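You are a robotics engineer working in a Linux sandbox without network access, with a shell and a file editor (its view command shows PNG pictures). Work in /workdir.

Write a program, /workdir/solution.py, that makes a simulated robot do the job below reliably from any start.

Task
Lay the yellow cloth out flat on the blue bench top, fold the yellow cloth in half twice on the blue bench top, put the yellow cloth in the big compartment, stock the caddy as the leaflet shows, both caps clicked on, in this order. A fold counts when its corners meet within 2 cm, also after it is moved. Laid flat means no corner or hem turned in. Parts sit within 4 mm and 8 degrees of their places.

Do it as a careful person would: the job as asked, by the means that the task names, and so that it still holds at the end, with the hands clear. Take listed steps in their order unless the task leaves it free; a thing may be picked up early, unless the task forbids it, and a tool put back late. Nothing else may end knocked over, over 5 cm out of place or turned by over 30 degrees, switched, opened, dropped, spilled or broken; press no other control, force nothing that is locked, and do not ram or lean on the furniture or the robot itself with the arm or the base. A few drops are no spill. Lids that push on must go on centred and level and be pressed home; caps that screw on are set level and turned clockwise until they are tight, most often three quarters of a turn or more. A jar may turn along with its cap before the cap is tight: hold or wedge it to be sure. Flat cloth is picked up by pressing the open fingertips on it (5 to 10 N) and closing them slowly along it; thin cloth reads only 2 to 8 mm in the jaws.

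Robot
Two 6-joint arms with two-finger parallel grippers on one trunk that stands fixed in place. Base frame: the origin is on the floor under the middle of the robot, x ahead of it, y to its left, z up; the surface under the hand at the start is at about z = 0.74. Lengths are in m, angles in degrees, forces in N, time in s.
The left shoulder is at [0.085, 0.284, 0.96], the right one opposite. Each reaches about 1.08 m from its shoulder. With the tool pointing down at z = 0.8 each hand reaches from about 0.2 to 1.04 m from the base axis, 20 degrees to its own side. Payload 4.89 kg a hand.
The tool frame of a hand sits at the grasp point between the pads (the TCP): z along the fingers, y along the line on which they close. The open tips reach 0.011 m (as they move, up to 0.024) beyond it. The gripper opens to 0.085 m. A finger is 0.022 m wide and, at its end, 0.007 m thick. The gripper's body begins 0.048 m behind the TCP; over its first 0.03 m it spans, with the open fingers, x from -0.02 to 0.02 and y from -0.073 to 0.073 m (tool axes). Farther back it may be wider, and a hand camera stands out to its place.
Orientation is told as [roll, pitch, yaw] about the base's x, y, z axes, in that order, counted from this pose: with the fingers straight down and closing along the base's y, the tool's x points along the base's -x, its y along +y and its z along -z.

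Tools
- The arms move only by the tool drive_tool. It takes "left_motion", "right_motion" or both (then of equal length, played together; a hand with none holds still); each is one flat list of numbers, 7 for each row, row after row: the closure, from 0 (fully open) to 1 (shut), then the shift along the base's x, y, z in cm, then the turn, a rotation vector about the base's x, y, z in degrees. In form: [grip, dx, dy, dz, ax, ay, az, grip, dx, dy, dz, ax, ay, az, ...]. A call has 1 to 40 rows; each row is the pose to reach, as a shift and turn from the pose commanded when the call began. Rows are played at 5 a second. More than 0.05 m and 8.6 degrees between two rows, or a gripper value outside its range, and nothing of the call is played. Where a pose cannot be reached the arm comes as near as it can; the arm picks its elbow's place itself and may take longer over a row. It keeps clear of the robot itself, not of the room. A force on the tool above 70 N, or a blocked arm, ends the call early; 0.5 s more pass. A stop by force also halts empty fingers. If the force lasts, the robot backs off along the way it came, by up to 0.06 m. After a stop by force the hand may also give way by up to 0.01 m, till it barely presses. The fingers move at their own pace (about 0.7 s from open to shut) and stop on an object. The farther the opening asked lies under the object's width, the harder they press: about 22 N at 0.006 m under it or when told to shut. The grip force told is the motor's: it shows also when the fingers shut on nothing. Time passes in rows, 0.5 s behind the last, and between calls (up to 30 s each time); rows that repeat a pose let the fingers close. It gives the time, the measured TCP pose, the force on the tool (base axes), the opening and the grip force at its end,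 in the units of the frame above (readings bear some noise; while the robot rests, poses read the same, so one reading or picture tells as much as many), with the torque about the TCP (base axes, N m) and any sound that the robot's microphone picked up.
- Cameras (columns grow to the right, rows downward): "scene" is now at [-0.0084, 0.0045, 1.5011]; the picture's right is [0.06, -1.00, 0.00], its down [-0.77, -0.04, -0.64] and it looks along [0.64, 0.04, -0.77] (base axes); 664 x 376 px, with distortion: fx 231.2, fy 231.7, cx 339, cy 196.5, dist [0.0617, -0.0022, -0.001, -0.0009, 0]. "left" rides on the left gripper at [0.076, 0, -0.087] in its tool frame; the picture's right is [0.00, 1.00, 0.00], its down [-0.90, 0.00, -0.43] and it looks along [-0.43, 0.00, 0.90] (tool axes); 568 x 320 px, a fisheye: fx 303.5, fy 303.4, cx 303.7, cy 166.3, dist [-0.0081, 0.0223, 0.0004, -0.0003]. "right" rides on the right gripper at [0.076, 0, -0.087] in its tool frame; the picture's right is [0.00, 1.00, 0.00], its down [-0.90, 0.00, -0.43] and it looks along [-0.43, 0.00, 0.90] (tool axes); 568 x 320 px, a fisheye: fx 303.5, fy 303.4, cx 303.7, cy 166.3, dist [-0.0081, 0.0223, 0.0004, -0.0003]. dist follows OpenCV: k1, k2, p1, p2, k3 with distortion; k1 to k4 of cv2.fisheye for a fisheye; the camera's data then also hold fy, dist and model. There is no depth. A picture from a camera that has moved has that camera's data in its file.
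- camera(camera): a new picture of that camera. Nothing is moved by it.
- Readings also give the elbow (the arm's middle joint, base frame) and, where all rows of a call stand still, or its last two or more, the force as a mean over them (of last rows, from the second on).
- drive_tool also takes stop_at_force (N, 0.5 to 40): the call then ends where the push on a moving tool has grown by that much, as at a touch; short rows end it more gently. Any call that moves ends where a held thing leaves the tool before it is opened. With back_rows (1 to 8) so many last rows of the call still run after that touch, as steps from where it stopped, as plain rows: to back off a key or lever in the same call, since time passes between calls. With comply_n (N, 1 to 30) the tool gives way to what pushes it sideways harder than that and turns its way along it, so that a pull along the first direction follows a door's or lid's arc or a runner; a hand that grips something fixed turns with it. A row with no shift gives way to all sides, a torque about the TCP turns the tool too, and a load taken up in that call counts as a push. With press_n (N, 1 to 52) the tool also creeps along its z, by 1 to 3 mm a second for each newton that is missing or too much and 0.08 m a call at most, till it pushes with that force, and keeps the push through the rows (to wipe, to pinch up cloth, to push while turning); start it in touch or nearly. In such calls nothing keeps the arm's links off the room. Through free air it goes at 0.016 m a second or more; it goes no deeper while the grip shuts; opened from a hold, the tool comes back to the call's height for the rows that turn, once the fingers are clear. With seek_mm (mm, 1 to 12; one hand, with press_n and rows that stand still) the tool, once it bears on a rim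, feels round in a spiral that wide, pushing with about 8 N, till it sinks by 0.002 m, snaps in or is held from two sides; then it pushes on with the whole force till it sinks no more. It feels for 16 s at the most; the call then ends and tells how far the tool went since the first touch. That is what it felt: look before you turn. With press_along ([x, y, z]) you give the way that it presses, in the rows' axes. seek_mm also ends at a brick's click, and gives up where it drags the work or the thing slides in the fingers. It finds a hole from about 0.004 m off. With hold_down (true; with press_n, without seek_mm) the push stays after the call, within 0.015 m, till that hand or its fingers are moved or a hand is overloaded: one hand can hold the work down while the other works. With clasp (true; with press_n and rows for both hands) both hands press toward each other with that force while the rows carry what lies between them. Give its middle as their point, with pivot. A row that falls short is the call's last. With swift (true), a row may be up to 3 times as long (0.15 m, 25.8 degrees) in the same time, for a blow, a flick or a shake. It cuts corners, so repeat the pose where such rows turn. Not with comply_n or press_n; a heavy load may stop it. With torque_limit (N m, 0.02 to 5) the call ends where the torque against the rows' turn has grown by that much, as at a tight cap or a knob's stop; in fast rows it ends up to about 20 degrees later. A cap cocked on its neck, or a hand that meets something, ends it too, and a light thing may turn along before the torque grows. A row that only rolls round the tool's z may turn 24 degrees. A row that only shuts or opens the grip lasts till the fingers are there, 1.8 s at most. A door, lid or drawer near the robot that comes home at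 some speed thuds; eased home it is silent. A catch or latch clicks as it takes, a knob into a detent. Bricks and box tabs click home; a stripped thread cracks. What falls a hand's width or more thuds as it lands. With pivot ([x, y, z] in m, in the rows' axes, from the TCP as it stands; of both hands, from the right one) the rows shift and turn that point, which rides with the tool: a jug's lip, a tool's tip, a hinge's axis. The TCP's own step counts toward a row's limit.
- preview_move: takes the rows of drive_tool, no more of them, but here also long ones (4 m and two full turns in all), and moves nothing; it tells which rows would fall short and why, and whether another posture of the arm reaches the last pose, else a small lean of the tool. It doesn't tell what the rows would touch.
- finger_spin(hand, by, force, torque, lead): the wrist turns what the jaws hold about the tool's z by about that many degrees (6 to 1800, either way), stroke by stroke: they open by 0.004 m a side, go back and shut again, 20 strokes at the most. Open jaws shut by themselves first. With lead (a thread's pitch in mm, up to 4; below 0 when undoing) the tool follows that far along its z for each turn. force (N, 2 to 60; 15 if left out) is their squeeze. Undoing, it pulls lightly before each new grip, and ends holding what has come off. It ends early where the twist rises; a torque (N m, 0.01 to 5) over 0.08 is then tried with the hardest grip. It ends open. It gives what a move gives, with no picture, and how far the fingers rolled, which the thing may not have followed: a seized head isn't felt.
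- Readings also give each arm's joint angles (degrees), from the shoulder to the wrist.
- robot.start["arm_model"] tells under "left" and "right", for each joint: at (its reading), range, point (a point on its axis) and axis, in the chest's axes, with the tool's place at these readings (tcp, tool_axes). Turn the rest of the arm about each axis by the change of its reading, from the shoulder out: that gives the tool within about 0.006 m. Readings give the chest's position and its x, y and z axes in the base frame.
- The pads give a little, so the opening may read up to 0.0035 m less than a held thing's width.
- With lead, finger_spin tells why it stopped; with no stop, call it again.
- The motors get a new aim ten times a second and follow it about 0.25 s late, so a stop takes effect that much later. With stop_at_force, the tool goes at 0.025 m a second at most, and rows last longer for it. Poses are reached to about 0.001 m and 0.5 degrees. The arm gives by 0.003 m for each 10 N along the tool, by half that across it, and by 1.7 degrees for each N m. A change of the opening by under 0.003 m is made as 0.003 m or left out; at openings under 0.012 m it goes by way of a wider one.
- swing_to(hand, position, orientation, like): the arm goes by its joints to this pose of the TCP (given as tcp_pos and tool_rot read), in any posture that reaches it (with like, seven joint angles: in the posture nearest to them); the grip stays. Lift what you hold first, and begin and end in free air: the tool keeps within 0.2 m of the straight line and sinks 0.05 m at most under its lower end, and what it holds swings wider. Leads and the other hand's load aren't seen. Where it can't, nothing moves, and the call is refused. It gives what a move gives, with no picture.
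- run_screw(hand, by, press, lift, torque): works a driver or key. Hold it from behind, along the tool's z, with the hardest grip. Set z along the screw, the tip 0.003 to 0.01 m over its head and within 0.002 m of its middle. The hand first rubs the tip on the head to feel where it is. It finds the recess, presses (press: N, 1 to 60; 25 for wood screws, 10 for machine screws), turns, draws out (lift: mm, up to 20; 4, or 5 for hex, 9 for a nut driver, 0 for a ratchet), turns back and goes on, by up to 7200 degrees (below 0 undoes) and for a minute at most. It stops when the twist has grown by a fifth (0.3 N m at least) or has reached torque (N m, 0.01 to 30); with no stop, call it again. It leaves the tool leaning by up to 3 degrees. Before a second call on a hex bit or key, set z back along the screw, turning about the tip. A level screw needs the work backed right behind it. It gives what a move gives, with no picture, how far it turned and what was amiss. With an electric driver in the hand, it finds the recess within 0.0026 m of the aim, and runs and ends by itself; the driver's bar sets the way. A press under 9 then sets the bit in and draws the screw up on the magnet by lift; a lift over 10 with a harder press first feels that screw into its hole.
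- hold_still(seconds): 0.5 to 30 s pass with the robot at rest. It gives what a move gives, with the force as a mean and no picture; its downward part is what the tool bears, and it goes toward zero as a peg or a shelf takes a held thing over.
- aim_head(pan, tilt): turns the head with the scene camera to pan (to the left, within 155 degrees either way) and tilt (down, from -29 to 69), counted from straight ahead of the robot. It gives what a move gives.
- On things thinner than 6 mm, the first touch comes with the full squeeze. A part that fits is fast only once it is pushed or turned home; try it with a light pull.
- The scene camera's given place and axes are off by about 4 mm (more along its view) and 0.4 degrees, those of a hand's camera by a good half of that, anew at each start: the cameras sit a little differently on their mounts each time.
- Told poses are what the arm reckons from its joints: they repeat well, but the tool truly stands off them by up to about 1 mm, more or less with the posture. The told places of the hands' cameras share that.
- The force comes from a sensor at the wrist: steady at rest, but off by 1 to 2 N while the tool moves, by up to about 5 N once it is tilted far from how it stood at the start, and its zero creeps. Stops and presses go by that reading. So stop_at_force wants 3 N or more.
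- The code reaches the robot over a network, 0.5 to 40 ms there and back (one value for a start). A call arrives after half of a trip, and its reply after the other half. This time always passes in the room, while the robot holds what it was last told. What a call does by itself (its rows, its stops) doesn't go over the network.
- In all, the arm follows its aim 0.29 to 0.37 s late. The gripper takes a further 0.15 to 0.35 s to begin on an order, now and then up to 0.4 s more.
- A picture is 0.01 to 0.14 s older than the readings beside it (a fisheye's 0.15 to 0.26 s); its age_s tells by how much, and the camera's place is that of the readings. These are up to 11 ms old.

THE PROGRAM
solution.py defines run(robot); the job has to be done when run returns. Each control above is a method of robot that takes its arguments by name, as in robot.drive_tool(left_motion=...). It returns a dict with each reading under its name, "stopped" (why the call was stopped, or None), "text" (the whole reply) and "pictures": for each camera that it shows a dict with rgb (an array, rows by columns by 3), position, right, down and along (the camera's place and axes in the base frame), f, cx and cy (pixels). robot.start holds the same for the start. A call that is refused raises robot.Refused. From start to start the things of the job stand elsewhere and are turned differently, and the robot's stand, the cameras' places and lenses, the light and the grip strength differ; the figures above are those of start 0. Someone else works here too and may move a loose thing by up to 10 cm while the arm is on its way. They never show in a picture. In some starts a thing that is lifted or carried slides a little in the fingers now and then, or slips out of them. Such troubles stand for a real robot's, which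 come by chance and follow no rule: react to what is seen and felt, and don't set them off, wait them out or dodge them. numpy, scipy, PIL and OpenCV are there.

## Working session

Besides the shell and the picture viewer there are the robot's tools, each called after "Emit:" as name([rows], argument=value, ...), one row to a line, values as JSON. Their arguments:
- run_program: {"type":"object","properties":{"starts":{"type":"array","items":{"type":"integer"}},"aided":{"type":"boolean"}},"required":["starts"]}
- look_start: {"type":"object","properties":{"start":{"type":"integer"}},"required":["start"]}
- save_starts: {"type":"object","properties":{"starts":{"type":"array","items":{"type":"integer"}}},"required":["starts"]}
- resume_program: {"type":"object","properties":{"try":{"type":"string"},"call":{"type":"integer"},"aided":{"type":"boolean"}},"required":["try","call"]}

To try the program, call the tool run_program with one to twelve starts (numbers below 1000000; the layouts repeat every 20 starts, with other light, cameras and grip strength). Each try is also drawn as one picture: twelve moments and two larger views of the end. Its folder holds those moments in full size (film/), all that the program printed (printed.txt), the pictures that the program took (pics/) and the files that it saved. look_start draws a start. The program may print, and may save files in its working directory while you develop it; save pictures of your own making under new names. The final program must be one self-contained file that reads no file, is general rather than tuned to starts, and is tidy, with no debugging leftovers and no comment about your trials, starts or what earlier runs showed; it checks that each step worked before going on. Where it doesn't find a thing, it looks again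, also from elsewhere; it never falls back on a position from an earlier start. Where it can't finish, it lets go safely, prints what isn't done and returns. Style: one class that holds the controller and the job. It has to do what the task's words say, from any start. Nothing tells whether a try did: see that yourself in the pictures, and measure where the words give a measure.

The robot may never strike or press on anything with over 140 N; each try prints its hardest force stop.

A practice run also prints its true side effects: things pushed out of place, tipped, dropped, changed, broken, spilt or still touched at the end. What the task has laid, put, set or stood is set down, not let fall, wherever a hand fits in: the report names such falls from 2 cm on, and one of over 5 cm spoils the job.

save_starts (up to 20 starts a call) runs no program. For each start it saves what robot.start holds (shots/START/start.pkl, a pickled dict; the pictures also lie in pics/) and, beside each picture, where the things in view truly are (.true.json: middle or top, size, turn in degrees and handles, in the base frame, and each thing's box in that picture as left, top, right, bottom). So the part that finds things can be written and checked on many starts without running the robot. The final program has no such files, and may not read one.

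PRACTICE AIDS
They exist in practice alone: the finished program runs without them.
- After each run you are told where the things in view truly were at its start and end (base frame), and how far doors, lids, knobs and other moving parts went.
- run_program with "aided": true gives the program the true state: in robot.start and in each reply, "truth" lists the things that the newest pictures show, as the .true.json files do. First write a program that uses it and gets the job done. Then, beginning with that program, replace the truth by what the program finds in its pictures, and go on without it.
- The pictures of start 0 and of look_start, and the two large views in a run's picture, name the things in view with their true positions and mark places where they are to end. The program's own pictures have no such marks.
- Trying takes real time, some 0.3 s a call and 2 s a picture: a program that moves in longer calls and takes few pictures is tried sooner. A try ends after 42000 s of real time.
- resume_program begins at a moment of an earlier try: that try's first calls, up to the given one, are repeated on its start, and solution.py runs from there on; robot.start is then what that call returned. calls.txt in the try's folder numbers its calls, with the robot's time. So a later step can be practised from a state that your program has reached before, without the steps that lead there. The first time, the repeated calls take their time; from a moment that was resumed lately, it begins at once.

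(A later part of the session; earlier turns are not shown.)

```bash
cd /workdir && cat src/00_head.py src/10_geom.py
```

```text
"""Lay out, fold and stow the yellow cloth, then stock the cleaning caddy."""
import itertools
import math
from types import SimpleNamespace

import cv2
import numpy as np
from scipy import ndimage, optimize
from scipy.spatial.transform import Rotation

HANDS = ("left", "right")
SIDE = {"left": 1, "right": -1}
UP = np.array([0.0, 0.0, 1.0])
BENCH_Z = 0.74

# The robot.
ARM_BASE = {"left": np.array([0.06, 0.42, 0.96]), "right": np.array([0.06, -0.42, 0.96])}
ARM_LENGTH, WRIST_ASIDE, WRIST_LINK, TOOL_LENGTH = 0.817, 0.134, 0.1, 0.242
FULL_OPENING = 0.085
TIP = 0.024                                      # shut fingertips beyond the TCP
CAMERA_AT = np.array([-0.076, 0.0, 0.087])       # from the TCP of a hand that points down
CAMERA_TILT = 25.4
CALIBRATION_STANDS = {"left": ((0.18, 0), (0.15, -80), (0.15, 80), (0.32, 0)), "right": ((0.18, 60), (0.32, 0), (0.2, -20))}

# The cloth.
CLOTH, CLOTH_THICK = 0.295, 0.00105
HEM_BITE = 0.035                                 # how much cloth a pinch at a single hem takes
END_OPENING, END_BITE = 0.034, 0.027             # a pinch at the end of the halved cloth, and how much it takes
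FOLD_OPENING, FOLD_BITE = 0.026, 0.019           # the same at the outer fold
STRIP_HEADING, OVERHANG = 100, 0.030             # the halved cloth lies askew, one open corner out over the bench's edge
TRAIL = 0.131                                    # how far its open side ends behind the fingertips that draw it
SCOOP_HEADING, SCOOP_LEAN, SCOOP_TWIST = -80, 52, 12      # the right hand as it takes that corner, its camera clear of the trunk
SCOOP_OPENING, SCOOP_BITE = 0.082, 0.024
SCOOP_TRACK = 0.017                              # how far its lower fingertip's middle keeps from the edge
AXLE = 0.13                                      # how far behind the fingertips the folded cloth turns when it is drawn
LAYS = 16                                        # tries at laying it flat

# Ways of laying the held cloth down: how far the fingertips are before their goal, how high, and how they lean back.
LAY_BY_POINTS = ((0.38, 0.32, 0), (0.38, 0.294, 0), (0.282, 0.27, 0), (0.13, 0.122, 0), (0.015, 0.015, 0), (0, 0.009, 0))
LAY_BY_HEM = ((0.315, 0.295, 0), (0.315, 0.269, 0), (0.257, 0.245, 0), (0.119, 0.111, 0), (0.015, 0.015, 0), (0, 0.005, 0))
LAY_BY_ONE_POINT = ((0.42, 0.43, 0), (0.39, 0.38, 0), (0.18, 0.17, 0), (0, 0.009, 0))
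# The arc of the second fold: the share of the way, the fingertips' height, how far the right hand has rolled over,
# and how far the left one leans to let the right wrist pass.
FOLD_ARC = ((0.06, 0.04, 0, 6), (0.25, 0.085, 0, 12), (0.5, 0.108, 4, 14), (0.77, 0.075, 20, 10), (0.9, 0.036, 32, 4), (1, 0.009, 38, 0))

# The caddy. Its own axes run from its middle toward the insert, and to the left of that.
CADDY_HALF, CADDY_RIM, CADDY_FLOOR = (0.16, 0.1), 0.773, 0.748
INSERT_AT, INSERT_HALF, INSERT_TOP = (0.0975, 0.0), (0.0565, 0.094), 0.77
COMPARTMENT_AT, COMPARTMENT_HALF = (-0.059, 0.0), 0.094
HOLES = {"dust puffer": (0.128, 0.06, 0.01512), "spray bottle": (0.072, 0.06, 0.01714),
         "swab tube": (0.128, 0.0, 0.01212), "key brush": (0.072, 0.0, 0.01212), "gel pot": (0.1, -0.062, 0.02507)}
TRAY_HALF, TRAY_RIM, TRAY_FLOOR = (0.18, 0.045), 0.752, 0.744


# Colours as the logarithms of red over green, blue over green and brightness (the insert has 180): means, spreads.
COLOURS = {
    "red": ((1.25, -0.04, 5.1), (0.35, 0.15, 0.6)), "black": ((0.0, 0.0, 3.75), (0.2, 0.12, 0.35)),
    "blue": ((-0.42, 0.57, 4.9), (0.17, 0.13, 0.7)), "sky": ((-0.42, 0.22, 5.05), (0.25, 0.15, 0.45)),
    "white": ((0.0, -0.01, 5.5), (0.08, 0.08, 0.45)), "purple": ((0.42, 0.66, 4.9), (0.18, 0.2, 0.7)),
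    "orange": ((0.47, -0.86, 5.5), (0.15, 0.25, 0.5)), "green": ((-0.28, -0.21, 4.25), (0.16, 0.16, 0.4)),
    "brown": ((0.13, -0.085, 4.4), (0.06, 0.06, 0.3)), "steel": ((0.0, -0.02, 4.5), (0.12, 0.1, 0.5)),
}


def round_part(profile, rims, bands, mark, grip, squeeze=6, lean=0):
    """A turned part, in mm: (height, radius) pairs, its sharp rims, where its colours end, its most telling spot,
    the height at which it is held with how far the fingers reach past that, and how they squeeze and lean."""
    heights, radii = np.array(profile, float).T / 1000
    return SimpleNamespace(
        heights=heights, radii=radii, height=heights[-1], rims=np.array(rims) / 1000, bands=bands,
        mark=mark / 1000, colour=next(name for top, name in bands if top >= mark),
        grip=grip[0] / 1000, depth=grip[1] / 1000, width=2 * np.interp(grip[0] / 1000, heights, radii),
        squeeze=squeeze / 1000, lean=lean)


# In the leaflet's order.
PARTS = {
    "dust puffer": round_part(
        [(0, 14), (25, 14), (32, 17.7), (40, 21), (50, 22.5), (60, 21), (68, 16.7), (74, 10.5), (77, 5.5), (82, 5), (112, 2)],
        [0], [(77, "red"), (112, "black")], mark=50, grip=(50, 14), squeeze=10, lean=28),
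    "spray bottle": round_part(
        [(0, 16), (70, 16), (75, 14.3), (78, 11.5), (81, 11.5), (81.1, 9), (89, 9), (89.1, 6), (100, 6)],
        [0], [(78, "sky"), (100, "white")], mark=88, grip=(54, 10)),
    "spray cap": round_part([(0, 11), (24, 11)], [0, 24], [(24, "blue")], mark=15, grip=(18, 11)),
    "swab tube": round_part([(0, 11), (70, 11), (70.1, 9.7), (79, 9.7)], [0], [(79, "white")], mark=72, grip=(52, 10)),
    "key brush": round_part(
        [(0, 10.7), (48, 10.7), (49, 10), (60, 10), (76, 13), (81, 11.5), (83, 8)],
        [0], [(48, "green"), (59, "steel"), (83, "brown")], mark=74, grip=(42, 11)),
    "tube cap": round_part([(0, 12), (16, 12)], [0, 16], [(16, "purple")], mark=11, grip=(11, 7)),
    "gel pot": round_part(
        [(0, 24), (30, 24), (30.1, 25), (44, 25)], [0, 30.1, 44], [(30, "steel"), (44, "orange")], mark=40, grip=(36, 7)),
}
CAP_SEATS = {"spray cap": ("spray bottle", 0.081), "tube cap": ("swab tube", 0.071)}


# ---------------------------------------------------------------- geometry

def unit(v):
    v = np.asarray(v, float)
    return v / (np.linalg.norm(v, axis=-1, keepdims=True) + 1e-12)


def dist(a, b):
    return float(np.linalg.norm(np.asarray(a, float) - b))


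def xyz(xy, z):
    return np.array([xy[0], xy[1], z], float)


def heading(v):
    return math.degrees(math.atan2(v[1], v[0]))


def way(degrees):
    return np.array([math.cos(math.radians(degrees)), math.sin(math.radians(degrees))])


def across(v):
    """The plane vector v turned a quarter to the left."""
    return np.array([-v[1], v[0]])


def wrap(degrees, period=360.0):
    return (degrees + period / 2) % period - period / 2


def placed(frame, local):
    """Points given in a frame (x, y, yaw), in the base's axes."""
    local = np.asarray(local, float)
    return frame[:2] + local[..., :1] * way(frame[2]) + local[..., 1:2] * way(frame[2] + 90)


def seen_from(frame, points):
    """Points of the base's plane in a frame's own axes."""
    return (np.asarray(points)[..., :2] - frame[:2]) @ np.array([way(frame[2]), way(frame[2] + 90)]).T


def yawed(degrees):
    return Rotation.from_euler("z", degrees, degrees=True)


def pitched(degrees):
    return Rotation.from_euler("y", degrees, degrees=True)


def yaw_of(rot):
    return wrap(heading(rot.apply([0, 1, 0])) - 90)


def rectangle(half, step=0.004):
    """Points round a rectangle about the origin."""
    corners = np.array([(1, 1), (-1, 1), (-1, -1), (1, -1), (1, 1)]) * half
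    return np.vstack([np.linspace(a, b, round(dist(a, b) / step), endpoint=False) for a, b in zip(corners, corners[1:])])


def bezier(*points, count=16):
    """Points along the smooth curve that these points steer."""
    shares, order = np.linspace(0, 1, count)[:, None], len(points) - 1
    return sum(math.comb(order, k) * shares ** k * (1 - shares) ** (order - k) * point for k, point in enumerate(points))


def at_height(points, z):
    return np.insert(np.asarray(points, float), 2, z, -1)


def leaned(rot, toward, degrees):
    """rot, tipped so that the fingers point by so many degrees toward a direction in the plane."""
    axis = np.cross(-UP, xyz(unit(toward[:2]), 0))
    return Rotation.from_rotvec(axis * degrees, degrees=True) * rot


def closure(opening):
    return float(np.clip(1 - opening / FULL_OPENING, 0, 1))


def tip_reach(opening):
    """How far the fingertips reach beyond the TCP; they swing on an arc as they open."""
    return 0.0245 - 0.057 + math.sqrt(0.057 ** 2 - (opening / 2 - 0.0055) ** 2)


def hand_boxes(opening):
    """Boxes (low corner, high corner) that cover a hand that points down, from its TCP."""
    half, tip = opening / 2, -tip_reach(opening)
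    boxes = [(0.011, half + 0.008, 0.0, 0.005), (0.011, half + 0.016, 0.005, 0.035), (0.02, half + 0.028, 0.035, 0.048),
             (0.02, min(half + 0.045, 0.073), 0.048, 0.062), (0.02, 0.073, 0.062, 0.098), (0.045, 0.073, 0.098, 0.13),
             (0.05, 0.05, 0.13, 0.33)]
    camera = (-0.105, -0.03, 0.061), (-0.04, 0.03, 0.125)
    return np.array([((-x, -y, tip + low), (x, y, tip + high)) for x, y, low, high in boxes] + [camera])


def hand_points(pos, rot, opening, count=2):
    shares = np.array(list(itertools.product(np.linspace(0, 1, count), repeat=3)))
    return pos + rot.apply(np.vstack([low + shares * (high - low) for low, high in hand_boxes(opening)]))


def hand_clearance(points, pos, rot, opening):
    """How far a hand keeps from some points."""
    local, boxes = rot.inv().apply(points - pos)[:, None], hand_boxes(opening)
    return float(np.linalg.norm(np.maximum(np.maximum(boxes[:, 0] - local, local - boxes[:, 1]), 0), axis=-1).min())


def arm_heading(hand, wrist):
    """The direction of the plane in which the arm stands when its wrist is at this place."""
    wrist = wrist - ARM_BASE[hand]
    aside = math.asin(WRIST_ASIDE / max(np.hypot(*wrist[:2]), WRIST_ASIDE))
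    return heading(wrist) + SIDE[hand] * math.degrees(aside)


def arm_slack(hand, pos, rot):
    """How far the arm is from being stretched out, or from meeting the body, with the tool at this pose."""
    fingers = rot.apply(-UP)
    wrist = pos - TOOL_LENGTH * fingers
    normal = xyz(way(arm_heading(hand, wrist) + 90), 0)
    joint = wrist + SIDE[hand] * WRIST_ASIDE * normal - WRIST_LINK * unit(np.cross(fingers, normal))
    return min(ARM_LENGTH - dist(joint, ARM_BASE[hand]), dist(wrist[:2], ARM_BASE[hand][:2]) - 0.262 + 0.22 * (pos[2] - 0.78))


def within_reach(hand, pos, rot, toward=None, slack=0.015):
    """rot, leaned away from the arm's base (or toward a direction) or back as little as the reach needs."""
    if toward is None:
        toward = pos - ARM_BASE[hand] if dist(pos[:2], ARM_BASE[hand][:2]) > 0.55 else way(180)
    best = -np.inf, rot
    for degrees in range(0, 60, 2):
        turn = leaned(rot, toward, degrees)
        best = max(best, (arm_slack(hand, pos, turn), turn), key=lambda choice: choice[0])
        if best[0] >= slack:
            break
    return best[1]


def tips_at(hand, tip, rot):
    """The pose that has the shut fingertips at a place, leaning as far as the reach needs."""
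    rot = within_reach(hand, tip + TIP * rot.apply(UP), rot, slack=0.02)
    return tip + TIP * rot.apply(UP), rot


def scoop_pose(tip, opening):
    """The pose of the right hand as it points along the bench's edge, with its lower fingertip at a place."""
    rot = leaned(yawed(SCOOP_HEADING + 90), way(SCOOP_HEADING), SCOOP_LEAN) * yawed(SCOOP_TWIST)
    return tip + rot.apply([0, -opening / 2, tip_reach(max(opening, 0.011))]), rot


def scoop_path(hem):
    """The lower fingertip's way down past an overhanging hem, in under it and up."""
    return [xyz(hem + [0, aside], BENCH_Z + up)
            for aside, up in ((0.014, 0.04), (0.014, -0.044), (-SCOOP_BITE, -0.044), (-SCOOP_BITE, 0.002))]


# ---------------------------------------------------------------- cameras

def finger_shadow(view, pos, rot, opening):
    """The pixels that a hand's own fingers hide."""
    shadow = np.zeros(view.rgb.shape[:2], np.uint8)
    half, tip = opening / 2, -tip_reach(opening)
    pieces = ([(0.011, half, half + 0.0075, tip), (0.011, half, half + 0.012, tip + 0.036)],
              [(0.013, half + 0.002, half + 0.022, tip + 0.035), (0.018, half, half + 0.04, tip + 0.06)])
    for side, piece in itertools.product((1, -1), pieces):
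        points = [(x, side * y, z) for wide, *ys, z in piece for x in (-wide, wide) for y in ys]
        cv2.fillConvexPoly(shadow, cv2.convexHull(np.int32(project(view, pos + rot.apply(points)).round())), 1)
    return grown(shadow, 2)


def make_view(picture):
    u, _, vt = np.linalg.svd(np.array([picture["right"], picture["down"], picture["along"]], float))
    return SimpleNamespace(
        rgb=np.asarray(picture["rgb"], np.float32), origin=np.array(picture["position"], float),
        axes=u @ vt, focal=np.array([picture["f"], picture.get("fy", picture["f"])], float),
        centre=np.array([picture["cx"], picture["cy"]], float),
        dist=np.r_[np.array(picture.get("dist", []), float), np.zeros(5)][:5],
        fisheye=picture.get("model") == "fisheye", valid=np.ones(np.shape(picture["rgb"])[:2], np.float32))


def project(view, points):
    x, y, z = np.moveaxis((np.asarray(points, float) - view.origin) @ view.axes.T, -1, 0)
    k = view.dist
    if view.fisheye:
        r = np.hypot(x, y) + 1e-12
        angle = np.arctan2(r, z)
        scale = angle * np.polyval([k[3], k[2], k[1], k[0], 1], angle ** 2) / r
        u, v = x * scale, y * scale
    else:
        x, y = x / np.maximum(z, 1e-3), y / np.maximum(z, 1e-3)
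        r2 = np.minimum(x * x + y * y, 9.0)
        scale = np.polyval([k[4], k[1], k[0], 1], r2)
        u = x * scale + 2 * k[2] * x * y + k[3] * (r2 + 2 * x * x)
        v = y * scale + 2 * k[3] * x * y + k[2] * (r2 + 2 * y * y)
    return np.stack([u, v], -1) * view.focal + view.centre


def trimmed(view, trim):
    """The view with its camera shifted and turned a little, in the camera's own axes."""
    return SimpleNamespace(**{**vars(view), "origin": view.origin + trim[:3] @ view.axes,
                              "axes": Rotation.from_rotvec(trim[3:]).as_matrix() @ view.axes})


def read_picture(image, uv, outside=0.0):
    """The values of a picture, or of a map of its size, at a row or a table of pixels."""
    values = cv2.remap(image, np.float32(uv).reshape(-1, uv.shape[-2], 2), None, cv2.INTER_LINEAR, borderValue=outside)
    return values.reshape(uv.shape[:-1] + image.shape[2:])


def make_grid(centre, half, step):
    """A map of a level plane: rows run along x, columns along y."""
    half = np.broadcast_to(np.asarray(half, float), 2)
    shape = tuple(int(n) for n in np.round(2 * half / step))
    corner = np.asarray(centre[:2], float) - half + step / 2
    return SimpleNamespace(corner=corner, step=step, shape=shape,
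                           xy=corner + step * np.moveaxis(np.indices(shape), 0, -1))


def read_map(grid, image, xy, outside=0.0):
    cells = (np.asarray(xy, float) - grid.corner) / grid.step
    values = ndimage.map_coordinates(np.asarray(image, np.float32), cells.reshape(-1, 2).T, order=1, cval=outside)
    return values.reshape(cells.shape[:-1])


def from_above(view, grid, z=BENCH_Z):
    """The picture redrawn on a level plane; black where the camera doesn't see it."""
    return read_picture(view.rgb, project(view, at_height(grid.xy, z)))


def blobs(mask, least=1):
    """The connected parts of a mask, largest first."""
    labels, count = ndimage.label(mask)
    sizes = np.bincount(labels.ravel(), minlength=count + 1)[1:]
    return [labels == k + 1 for k in np.argsort(-sizes) if sizes[k] >= least]


def disc(radius):
    radius = int(round(radius))
    return cv2.getStructuringElement(cv2.MORPH_ELLIPSE, (2 * radius + 1, 2 * radius + 1))


def grown(mask, radius):
    return cv2.dilate(mask.astype(np.uint8), disc(radius)) > 0


def shrunk(mask, radius):
    return cv2.erode(mask.astype(np.uint8), disc(radius)) > 0
```

```bash
cd /workdir && cat src/20_clothvis.py src/40_motion.py
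```

```text
# ---------------------------------------------------------------- seeing the cloth

def yellowness(rgb):
    """Above 0 on yellow, about 0 on grey and below 0 on blue, whatever the brightness."""
    r, g, b = np.moveaxis(rgb, -1, 0)
    return (np.minimum(r, g) - b) / (r + g + b + 30)


def is_bench(rgb, blueness=0.055):
    r, g, b = np.moveaxis(rgb, -1, 0)
    return ((b - r) / (r + g + b + 30) > blueness) & (g > r) & (b > 25)


def cloth_mask(rgb, step):
    """The cloth in a picture from above with cells of this size."""
    smooth = cv2.GaussianBlur(rgb, (0, 0), max(0.5, 0.0008 / step))
    yellow = yellowness(smooth)
    hue = smooth[..., 1] / (smooth[..., 0] + 1)
    parts = [m for m in blobs((yellow > 0.17) & (hue > 0.55), 0.0006 / step ** 2) if np.median(hue[m]) > 0.62]
    if not parts:
        return np.zeros(yellow.shape, bool)
    main = max(parts, key=lambda m: m.sum() * min(np.median(hue[m]) - 0.6, 0.1))
    near = grown(main, max(1, 0.003 / step))
    return ndimage.binary_fill_holes(main | (near & (yellow > 0.09)))


def outline(grid, mask):
    """The mask's outer edge, anticlockwise, with a point every millimetre."""
    found = cv2.findContours(mask.astype(np.uint8), cv2.RETR_EXTERNAL, cv2.CHAIN_APPROX_NONE)[0]
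    edge = max(found, key=len)[:, 0, ::-1] * grid.step + grid.corner
    edge = ndimage.gaussian_filter1d(edge, 1.0, axis=0, mode="wrap")
    if np.sum(edge[:, 0] * np.roll(edge[:, 1], -1) - edge[:, 1] * np.roll(edge[:, 0], -1)) < 0:
        edge = edge[::-1]
    edge = np.vstack([edge, edge[:1]])
    run = np.r_[0, np.cumsum(np.linalg.norm(np.diff(edge, axis=0), axis=1))]
    marks = np.arange(0, run[-1], 0.001)
    return np.stack([np.interp(marks, run, edge[:, k]) for k in range(2)], -1)


def fit_line(points):
    """A line through the points: a point on it, its direction (first to last) and the worst miss."""
    middle = points.mean(0)
    direction = np.linalg.eigh((points - middle).T @ (points - middle))[1][:, 1]
    direction = direction * np.sign(direction @ (points[-1] - points[0]) + 1e-12)
    return middle, direction, float(np.abs((points - middle) @ across(direction)).max())


def crossing(p, u, q, v):
    return p + u * ((q - p) @ across(v)) / (u @ across(v) + 1e-12)


def outline_corners(edge, bare):
    """The pointed places of an outline. bare(points) tells where the cloth is seen to end."""
    count, span = len(edge), 10
    back, forth = unit(np.roll(edge, span, 0) - edge), unit(np.roll(edge, -span, 0) - edge)
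    angle = np.degrees(np.arctan2(forth[:, 0] * back[:, 1] - forth[:, 1] * back[:, 0], (back * forth).sum(1))) % 360
    outside = edge + 0.005 * unit((np.roll(edge, -2, 0) - np.roll(edge, 2, 0)) @ [[0, -1], [1, 0]])
    free = bare(outside) > 0.5
    corners = []
    for i in np.flatnonzero((angle < 140) & (angle <= ndimage.minimum_filter1d(angle, 17, mode="wrap"))):
        if free[(i + np.arange(-9, 10)) % count].mean() < 0.75:
            continue
        arms = []
        for side in (1, -1):
            points = edge[(i + side * np.arange(3, 28)) % count]
            length = 9
            while length + 3 < len(points) and fit_line(points[:length + 3])[2] < 0.001 + 0.012 * length / 1000:
                length += 3
            arms.append(fit_line(points[:length])[:2])
        (p, u), (q, v) = arms
        opening = math.degrees(math.atan2(across(u) @ v, u @ v)) % 360
        tip = crossing(p, u, q, v) if 25 < opening < 155 else edge[i]
        blunt = float(np.linalg.norm(edge[(i + np.arange(-6, 7)) % count] - tip, axis=1).min())
        corners.append(SimpleNamespace(at=tip if blunt < 0.004 else edge[i], inward=unit(u + v), angle=opening))
    return corners


def picture_corners(view, grid):
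    """The cloth's mask, where there is none for sure, and its outline's corners, as one picture shows them."""
    mask = cloth_mask(from_above(view, grid), grid.step)
    bare = (read_picture(view.valid, project(view, at_height(grid.xy, BENCH_Z))) > 0.9) & ~mask
    return mask, bare, outline_corners(outline(grid, mask), lambda p: read_map(grid, bare, p)) if mask.any() else []


def sight_lines_meet(first, p, second, q):
    """Where the lines from two cameras to points of the bench come closest, and how close."""
    u, v = unit(xyz(p, BENCH_Z) - first.origin), unit(xyz(q, BENCH_Z) - second.origin)
    s, t = np.linalg.lstsq(np.stack([u, -v], 1), second.origin - first.origin, rcond=None)[0]
    a, b = first.origin + s * u, second.origin + t * v
    return (a + b) / 2, dist(a, b)


def see_cloth(views, centre):
    """The cloth's footprint and pointed places, with their heights, from two pictures."""
    grid = make_grid(centre, 0.3, 0.001)
    (mask_a, bare_a, corners_a), (mask_b, bare_b, corners_b) = (picture_corners(v, grid) for v in views)
    parts = blobs((mask_a | mask_b) & ~bare_a & ~bare_b, 1500)
    if not parts:
        return None
    pairs = []
    for a, b in itertools.product(corners_a, corners_b):
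        point, miss = sight_lines_meet(views[0], a.at, views[1], b.at)
        height = point[2] - BENCH_Z
        if miss < 0.004 and -0.008 < height < 0.06 and a.inward @ b.inward > 0.75:
            pairs.append((miss + 0.05 * abs(height), a, b, point))
    corners, used = [], set()
    for _, a, b, point in sorted(pairs, key=lambda pair: pair[0]):
        if id(a) not in used and id(b) not in used:
            used |= {id(a), id(b)}
            corners.append(SimpleNamespace(at=point[:2], inward=unit(a.inward + b.inward),
                                           odds=true_corner_odds((a.angle + b.angle) / 2, point[2] - BENCH_Z)))
    mask, edge = parts[0], outline(grid, parts[0])
    centre = grid.xy[mask].mean(0)
    for angle in range(0, 360, 30):
        tip = edge[np.argmax(edge @ way(angle))]
        if all(dist(tip, corner.at) > 0.03 for corner in corners):
            near = grid.xy[mask & (np.linalg.norm(grid.xy - tip, axis=-1) < 0.03)]
            corners.append(SimpleNamespace(at=tip, inward=unit(near.mean(0) - tip), odds=0.0))
    return SimpleNamespace(grid=grid, mask=mask, edge=edge, corners=corners, centre=centre, quad=fit_quad(edge),
                           spread=mask.sum() * (grid.step / CLOTH) ** 2)


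def true_corner_odds(angle, height):
    """How likely a pointed place is one of the cloth's own corners: those tend to be sharp and to lie low."""
    return 1 / (1 + math.exp(0.055 * (angle - 90) + 260 * np.clip(height, 0, 0.012) - 1.1))


def fit_quad(edge):
    """Four straight sides for an outline: their corners, anticlockwise, and how far the outline strays from them."""
    corners = cv2.boxPoints(cv2.minAreaRect(np.float32(1000 * edge))).astype(float) / 1000
    if across(corners[1] - corners[0]) @ (corners[2] - corners[1]) < 0:
        corners = corners[::-1]
    for _ in range(2):
        lines = []
        for a, b in zip(corners, np.roll(corners, -1, 0)):
            along, inward = seen_from(np.r_[a, heading(b - a)], edge).T
            points = edge[(np.abs(along / dist(a, b) - 0.5) < 0.4) & (np.abs(inward) < 0.03)]
            if len(points) < 0.5 * dist(a, b) / 0.001:
                return None
            lines.append(fit_line(points))
        corners = np.array([crossing(*before[:2], *line[:2]) for before, line in zip(lines[-1:] + lines, lines)])
    return SimpleNamespace(corners=corners, sides=np.linalg.norm(np.roll(corners, -1, 0) - corners, axis=1),
                           wavy=max(line[2] for line in lines),
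                           blunt=np.linalg.norm(edge - corners[:, None], axis=-1).min(1))


def corners_from(cloth, facing):
    """The corners of the cloth's outline, anticlockwise, beginning with the side that faces a direction."""
    corners = cloth.quad.corners
    return np.roll(corners, -np.argmax(unit(np.roll(corners, -1, 0) - corners) @ across(facing)), 0)


def reach_of(cloth, start, direction, breadth=0.012):
    """Where the cloth ends on a track that leads from a place in a direction."""
    along, aside = seen_from(np.r_[start, heading(direction)], cloth.edge).T
    return start + along[np.abs(aside) < max(breadth, np.abs(aside).min() + 0.004)].max() * direction


def is_flat(cloth, retries):
    """Tells if the cloth lies flat, no corner or hem turned in. A tip that stays curled through retries is let pass."""
    quad, leeway = cloth.quad, min(retries, 4)
    return (quad is not None and quad.sides.min() > CLOTH - 0.007 - 0.001 * leeway and np.ptp(quad.sides) < 0.01 + 0.0005 * leeway
            and quad.blunt.max() < 0.0065 + 0.0013 * leeway and quad.wavy < 0.0045 + 0.0007 * leeway)


def curled_corners(cloth):
    """The corners that a cloth lacks which is otherwise spread: where they should be, and by how much they fall short."""
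    quad = cloth.quad
    if quad is None or cloth.spread < 0.95 or quad.sides.min() < CLOTH - 0.015:
        return []
    return [(corner, blunt) for corner, blunt in zip(quad.corners, quad.blunt) if blunt > 0.006]


def has_sides(cloth, short, long):
    """Tells if the cloth's outline is a rectangle of these sides, as nearly as corners that meet leave it."""
    quad = cloth.quad
    if quad is None or quad.wavy > 0.009:
        return False
    excess = np.sort(quad.sides) - [short, short, long, long]
    return -0.03 < excess.min() and excess.max() < 0.016


def is_halved(cloth):
    return has_sides(cloth, CLOTH / 2, CLOTH)


def is_quartered(cloth):
    return has_sides(cloth, CLOTH / 2, CLOTH / 2)


def runs_along(cloth, a, b):
    """The share of the straight line between two places that follows the cloth's outline."""
    line = np.linspace(a, b, 20)
    return float((np.linalg.norm(line[:, None] - cloth.edge[::3], axis=-1).min(1) < 0.009).mean())


def has_moved(cloth, view, spot):
    """Tells if a picture shows the cloth's outline near a spot elsewhere than it was."""
    grid = make_grid(spot, 0.08, 0.002)
    top, was = from_above(view, grid, BENCH_Z + 0.003), read_map(cloth.grid, cloth.mask, grid.xy) > 0.5
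    return bool(shrunk(np.where(was, is_bench(top, 0.03), yellowness(top) > 0.17), 3).sum() > 25)


class CaddyJob:
    """The controller of both arms and the job that they do."""

    def __init__(self, robot):
        self.robot = robot
        self.reading = robot.start
        self.pos, self.rot = {}, {}
        self.grip = {hand: closure(self.gap(hand)) if self.gap(hand) > 0.01 else 1.0 for hand in HANDS}
        for hand in HANDS:
            self.adopt_measured_pose(hand)
        self.clicks = 0
        self.trim = {hand: np.zeros(6) for hand in HANDS}
        self.white = None
        self.caddy = self.tray = None
        self.parts, self.stocked = {}, set()
        self.free_grid = make_grid((0.7, 0.0), (0.55, 0.8), 0.004)
        self.free = np.zeros(self.free_grid.shape, bool)
        self.zone = self.bench_edge = self.cloth_at = None
        self.laid_toward = np.zeros(2)

    # ------------------------------------------------------------ readings

    def gap(self, hand):
        return self.reading[hand + "_finger_gap"]

    def force(self, hand):
        return np.array(self.reading[hand + "_wrist_force"], float)

    def measured(self, hand):
        return (np.array(self.reading[hand + "_tcp_pos"], float),
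                Rotation.from_euler("xyz", self.reading[hand + "_tool_rot"], degrees=True))

    def adopt_measured_pose(self, hand):
        """Take the commanded pose from the readings, allowing for how the arm gives under a push."""
        pos, self.rot[hand] = self.measured(hand)
        force, fingers = self.force(hand), self.rot[hand].apply(-UP)
        give = 0.00015 * (force + fingers * (force @ fingers))
        self.pos[hand] = pos - give if np.linalg.norm(force) > 2.5 else pos

    def look(self, camera):
        view = make_view(self.robot.camera(camera=camera)["pictures"][camera])
        if camera in HANDS:
            view = trimmed(view, self.trim[camera])
            view.valid = np.float32(~finger_shadow(view, *self.measured(camera), self.gap(camera)))
        if self.zone is None:
            top = cv2.GaussianBlur(from_above(view, self.free_grid), (0, 0), 0.6)
            self.free |= is_bench(top) | grown(cloth_mask(top, self.free_grid.step), 2)
        return view

    # ------------------------------------------------------------ moving

    def motion(self, hand, rows):
        return [float(number) for grip, pos, rot in rows
                for number in (grip, *(100 * (pos - self.pos[hand])), *(rot * self.rot[hand].inv()).as_rotvec(degrees=True))]

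    def drive(self, rows, **options):
        """Play rows of (closure, position, rotation) for one or both hands; tells if all were played."""
        count = max(map(len, rows.values()))
        for first in range(0, count, 40):
            motions = {}
            for hand, poses in rows.items():
                poses = (poses + poses[-1:] * count)[first:min(first + 40, count)]
                motions[hand + "_motion"] = self.motion(hand, poses)
                self.grip[hand], self.pos[hand], self.rot[hand] = poses[-1]
            self.reading = self.robot.drive_tool(**motions, **options)
            self.clicks += any(sound in str(self.reading.get("heard")) for sound in ("snap", "click"))
            cut_short = bool(self.reading["stopped"])
            for hand in rows:
                pos, rot = self.measured(hand)
                off, turned = dist(pos, self.pos[hand]), math.degrees((rot * self.rot[hand].inv()).magnitude())
                loaded = np.linalg.norm(self.force(hand)) > 2.5
                cut_short |= "press_n" not in options and (off > 0.008 + 0.01 * loaded or turned > 4)
                cut_short |= "approached as far as" in self.reading["text"]
                if cut_short or "press_n" in options or (not loaded and (off > 0.0015 or turned > 0.8)):
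                    self.adopt_measured_pose(hand)
            if cut_short:
                for hand in rows:
                    self.adopt_measured_pose(hand)
                return False
        return True

    def rows_through(self, stations, step=0.04):
        """Rows that lead the hands together through stations, each {hand: (position, rotation, closure)}."""
        now = {hand: (self.pos[hand], self.rot[hand], self.grip[hand]) for hand in set().union(*stations)}
        rows = {hand: [] for hand in now}
        for station in stations:
            goal = {hand: tuple(old if new is None else new
                                for old, new in itertools.zip_longest(now[hand], station.get(hand, ())))
                    for hand in now}
            turn = {hand: (goal[hand][1] * now[hand][1].inv()).as_rotvec(degrees=True) for hand in now}
            count = max(math.ceil(max(dist(goal[hand][0], now[hand][0]) / step, np.linalg.norm(turn[hand]) / 8, 0.5))
                        for hand in now)
            for hand, share in itertools.product(now, np.arange(1, count + 1) / count):
                rows[hand].append((goal[hand][2], now[hand][0] + share * (goal[hand][0] - now[hand][0]),
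                                   Rotation.from_rotvec(share * turn[hand], degrees=True) * now[hand][1]))
            now = goal
        return rows

    def follow(self, *stations, step=0.04, **options):
        """Lead the hands through stations; tells if they got to the last one."""
        return self.drive(self.rows_through(stations, step), **options)

    def move(self, hand, pos=None, rot=None, grip=None, **options):
        return self.follow({hand: (pos, rot, grip)}, **options)

    def press(self, hands, force, rows, **options):
        """Push straight down with a force for so many rows."""
        return self.drive({hand: [(self.grip[hand], self.pos[hand], self.rot[hand])] * rows for hand in hands},
                          press_n=force, press_along=[0, 0, -1], **options)

    def route(self, goals, height):
        """Stations that take the hands up to a safe height, across and down to {hand: (position, rotation, closure)}."""
        stations = [{} for _ in range(4)]
        for hand, (pos, rot, *grip) in goals.items():
            ends = [(xyz(p, max(p[2], height)), r) for p, r in ((self.pos[hand], self.rot[hand]), (pos, rot))]
            yaws = [wrap(yaw_of(r) - arm_heading(hand, p)) + arm_heading(hand, p) for p, r in ends]
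            leans = [(yawed(-yaw) * r).as_rotvec() for yaw, (_, r) in zip(yaws, ends)]
            for station, share in zip(stations, np.linspace(0, 1, 4)):
                place, yaw, lean = ((1 - share) * a + share * b for a, b in ((ends[0][0], ends[1][0]), yaws, leans))
                turn = within_reach(hand, place, yawed(yaw) * Rotation.from_rotvec(lean))
                station[hand] = (place, turn, *grip) if share else (place, turn)
        return stations + [goals, goals]

    def can_travel(self, goals, height):
        """Tells if the arms can get to their goals without meeting each other or the body."""
        stations = self.route(goals, height)
        motions = {hand + "_motion": self.motion(hand, [(0.5, *station[hand][:2]) for station in stations]) for hand in goals}
        return "fall short" not in self.robot.preview_move(**motions)["text"]

    def draw_back(self, hand, height):
        """Bring a hand a little toward its own shoulder, away from the other one and from the end of its reach."""
        home = xyz(ARM_BASE[hand][:2] + [0.4, 0.0], max(self.pos[hand][2], height))
        self.move(hand, self.pos[hand] + 0.02 * UP + 0.02 * unit(home - self.pos[hand]))
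        self.move(hand, xyz(self.pos[hand], home[2]))
        self.move(hand, self.pos[hand] + min(0.15, dist(home, self.pos[hand])) * unit(home - self.pos[hand]))

    def travel(self, goals, height):
        """Take the hands to their goals over a safe height; where they are held up, draw back and try again."""
        if self.follow(*self.route(goals, height)):
            return True
        for hand in HANDS:
            self.draw_back(hand, height)
        return all(self.follow(*self.route({hand: goal}, height)) for hand, goal in goals.items())
```

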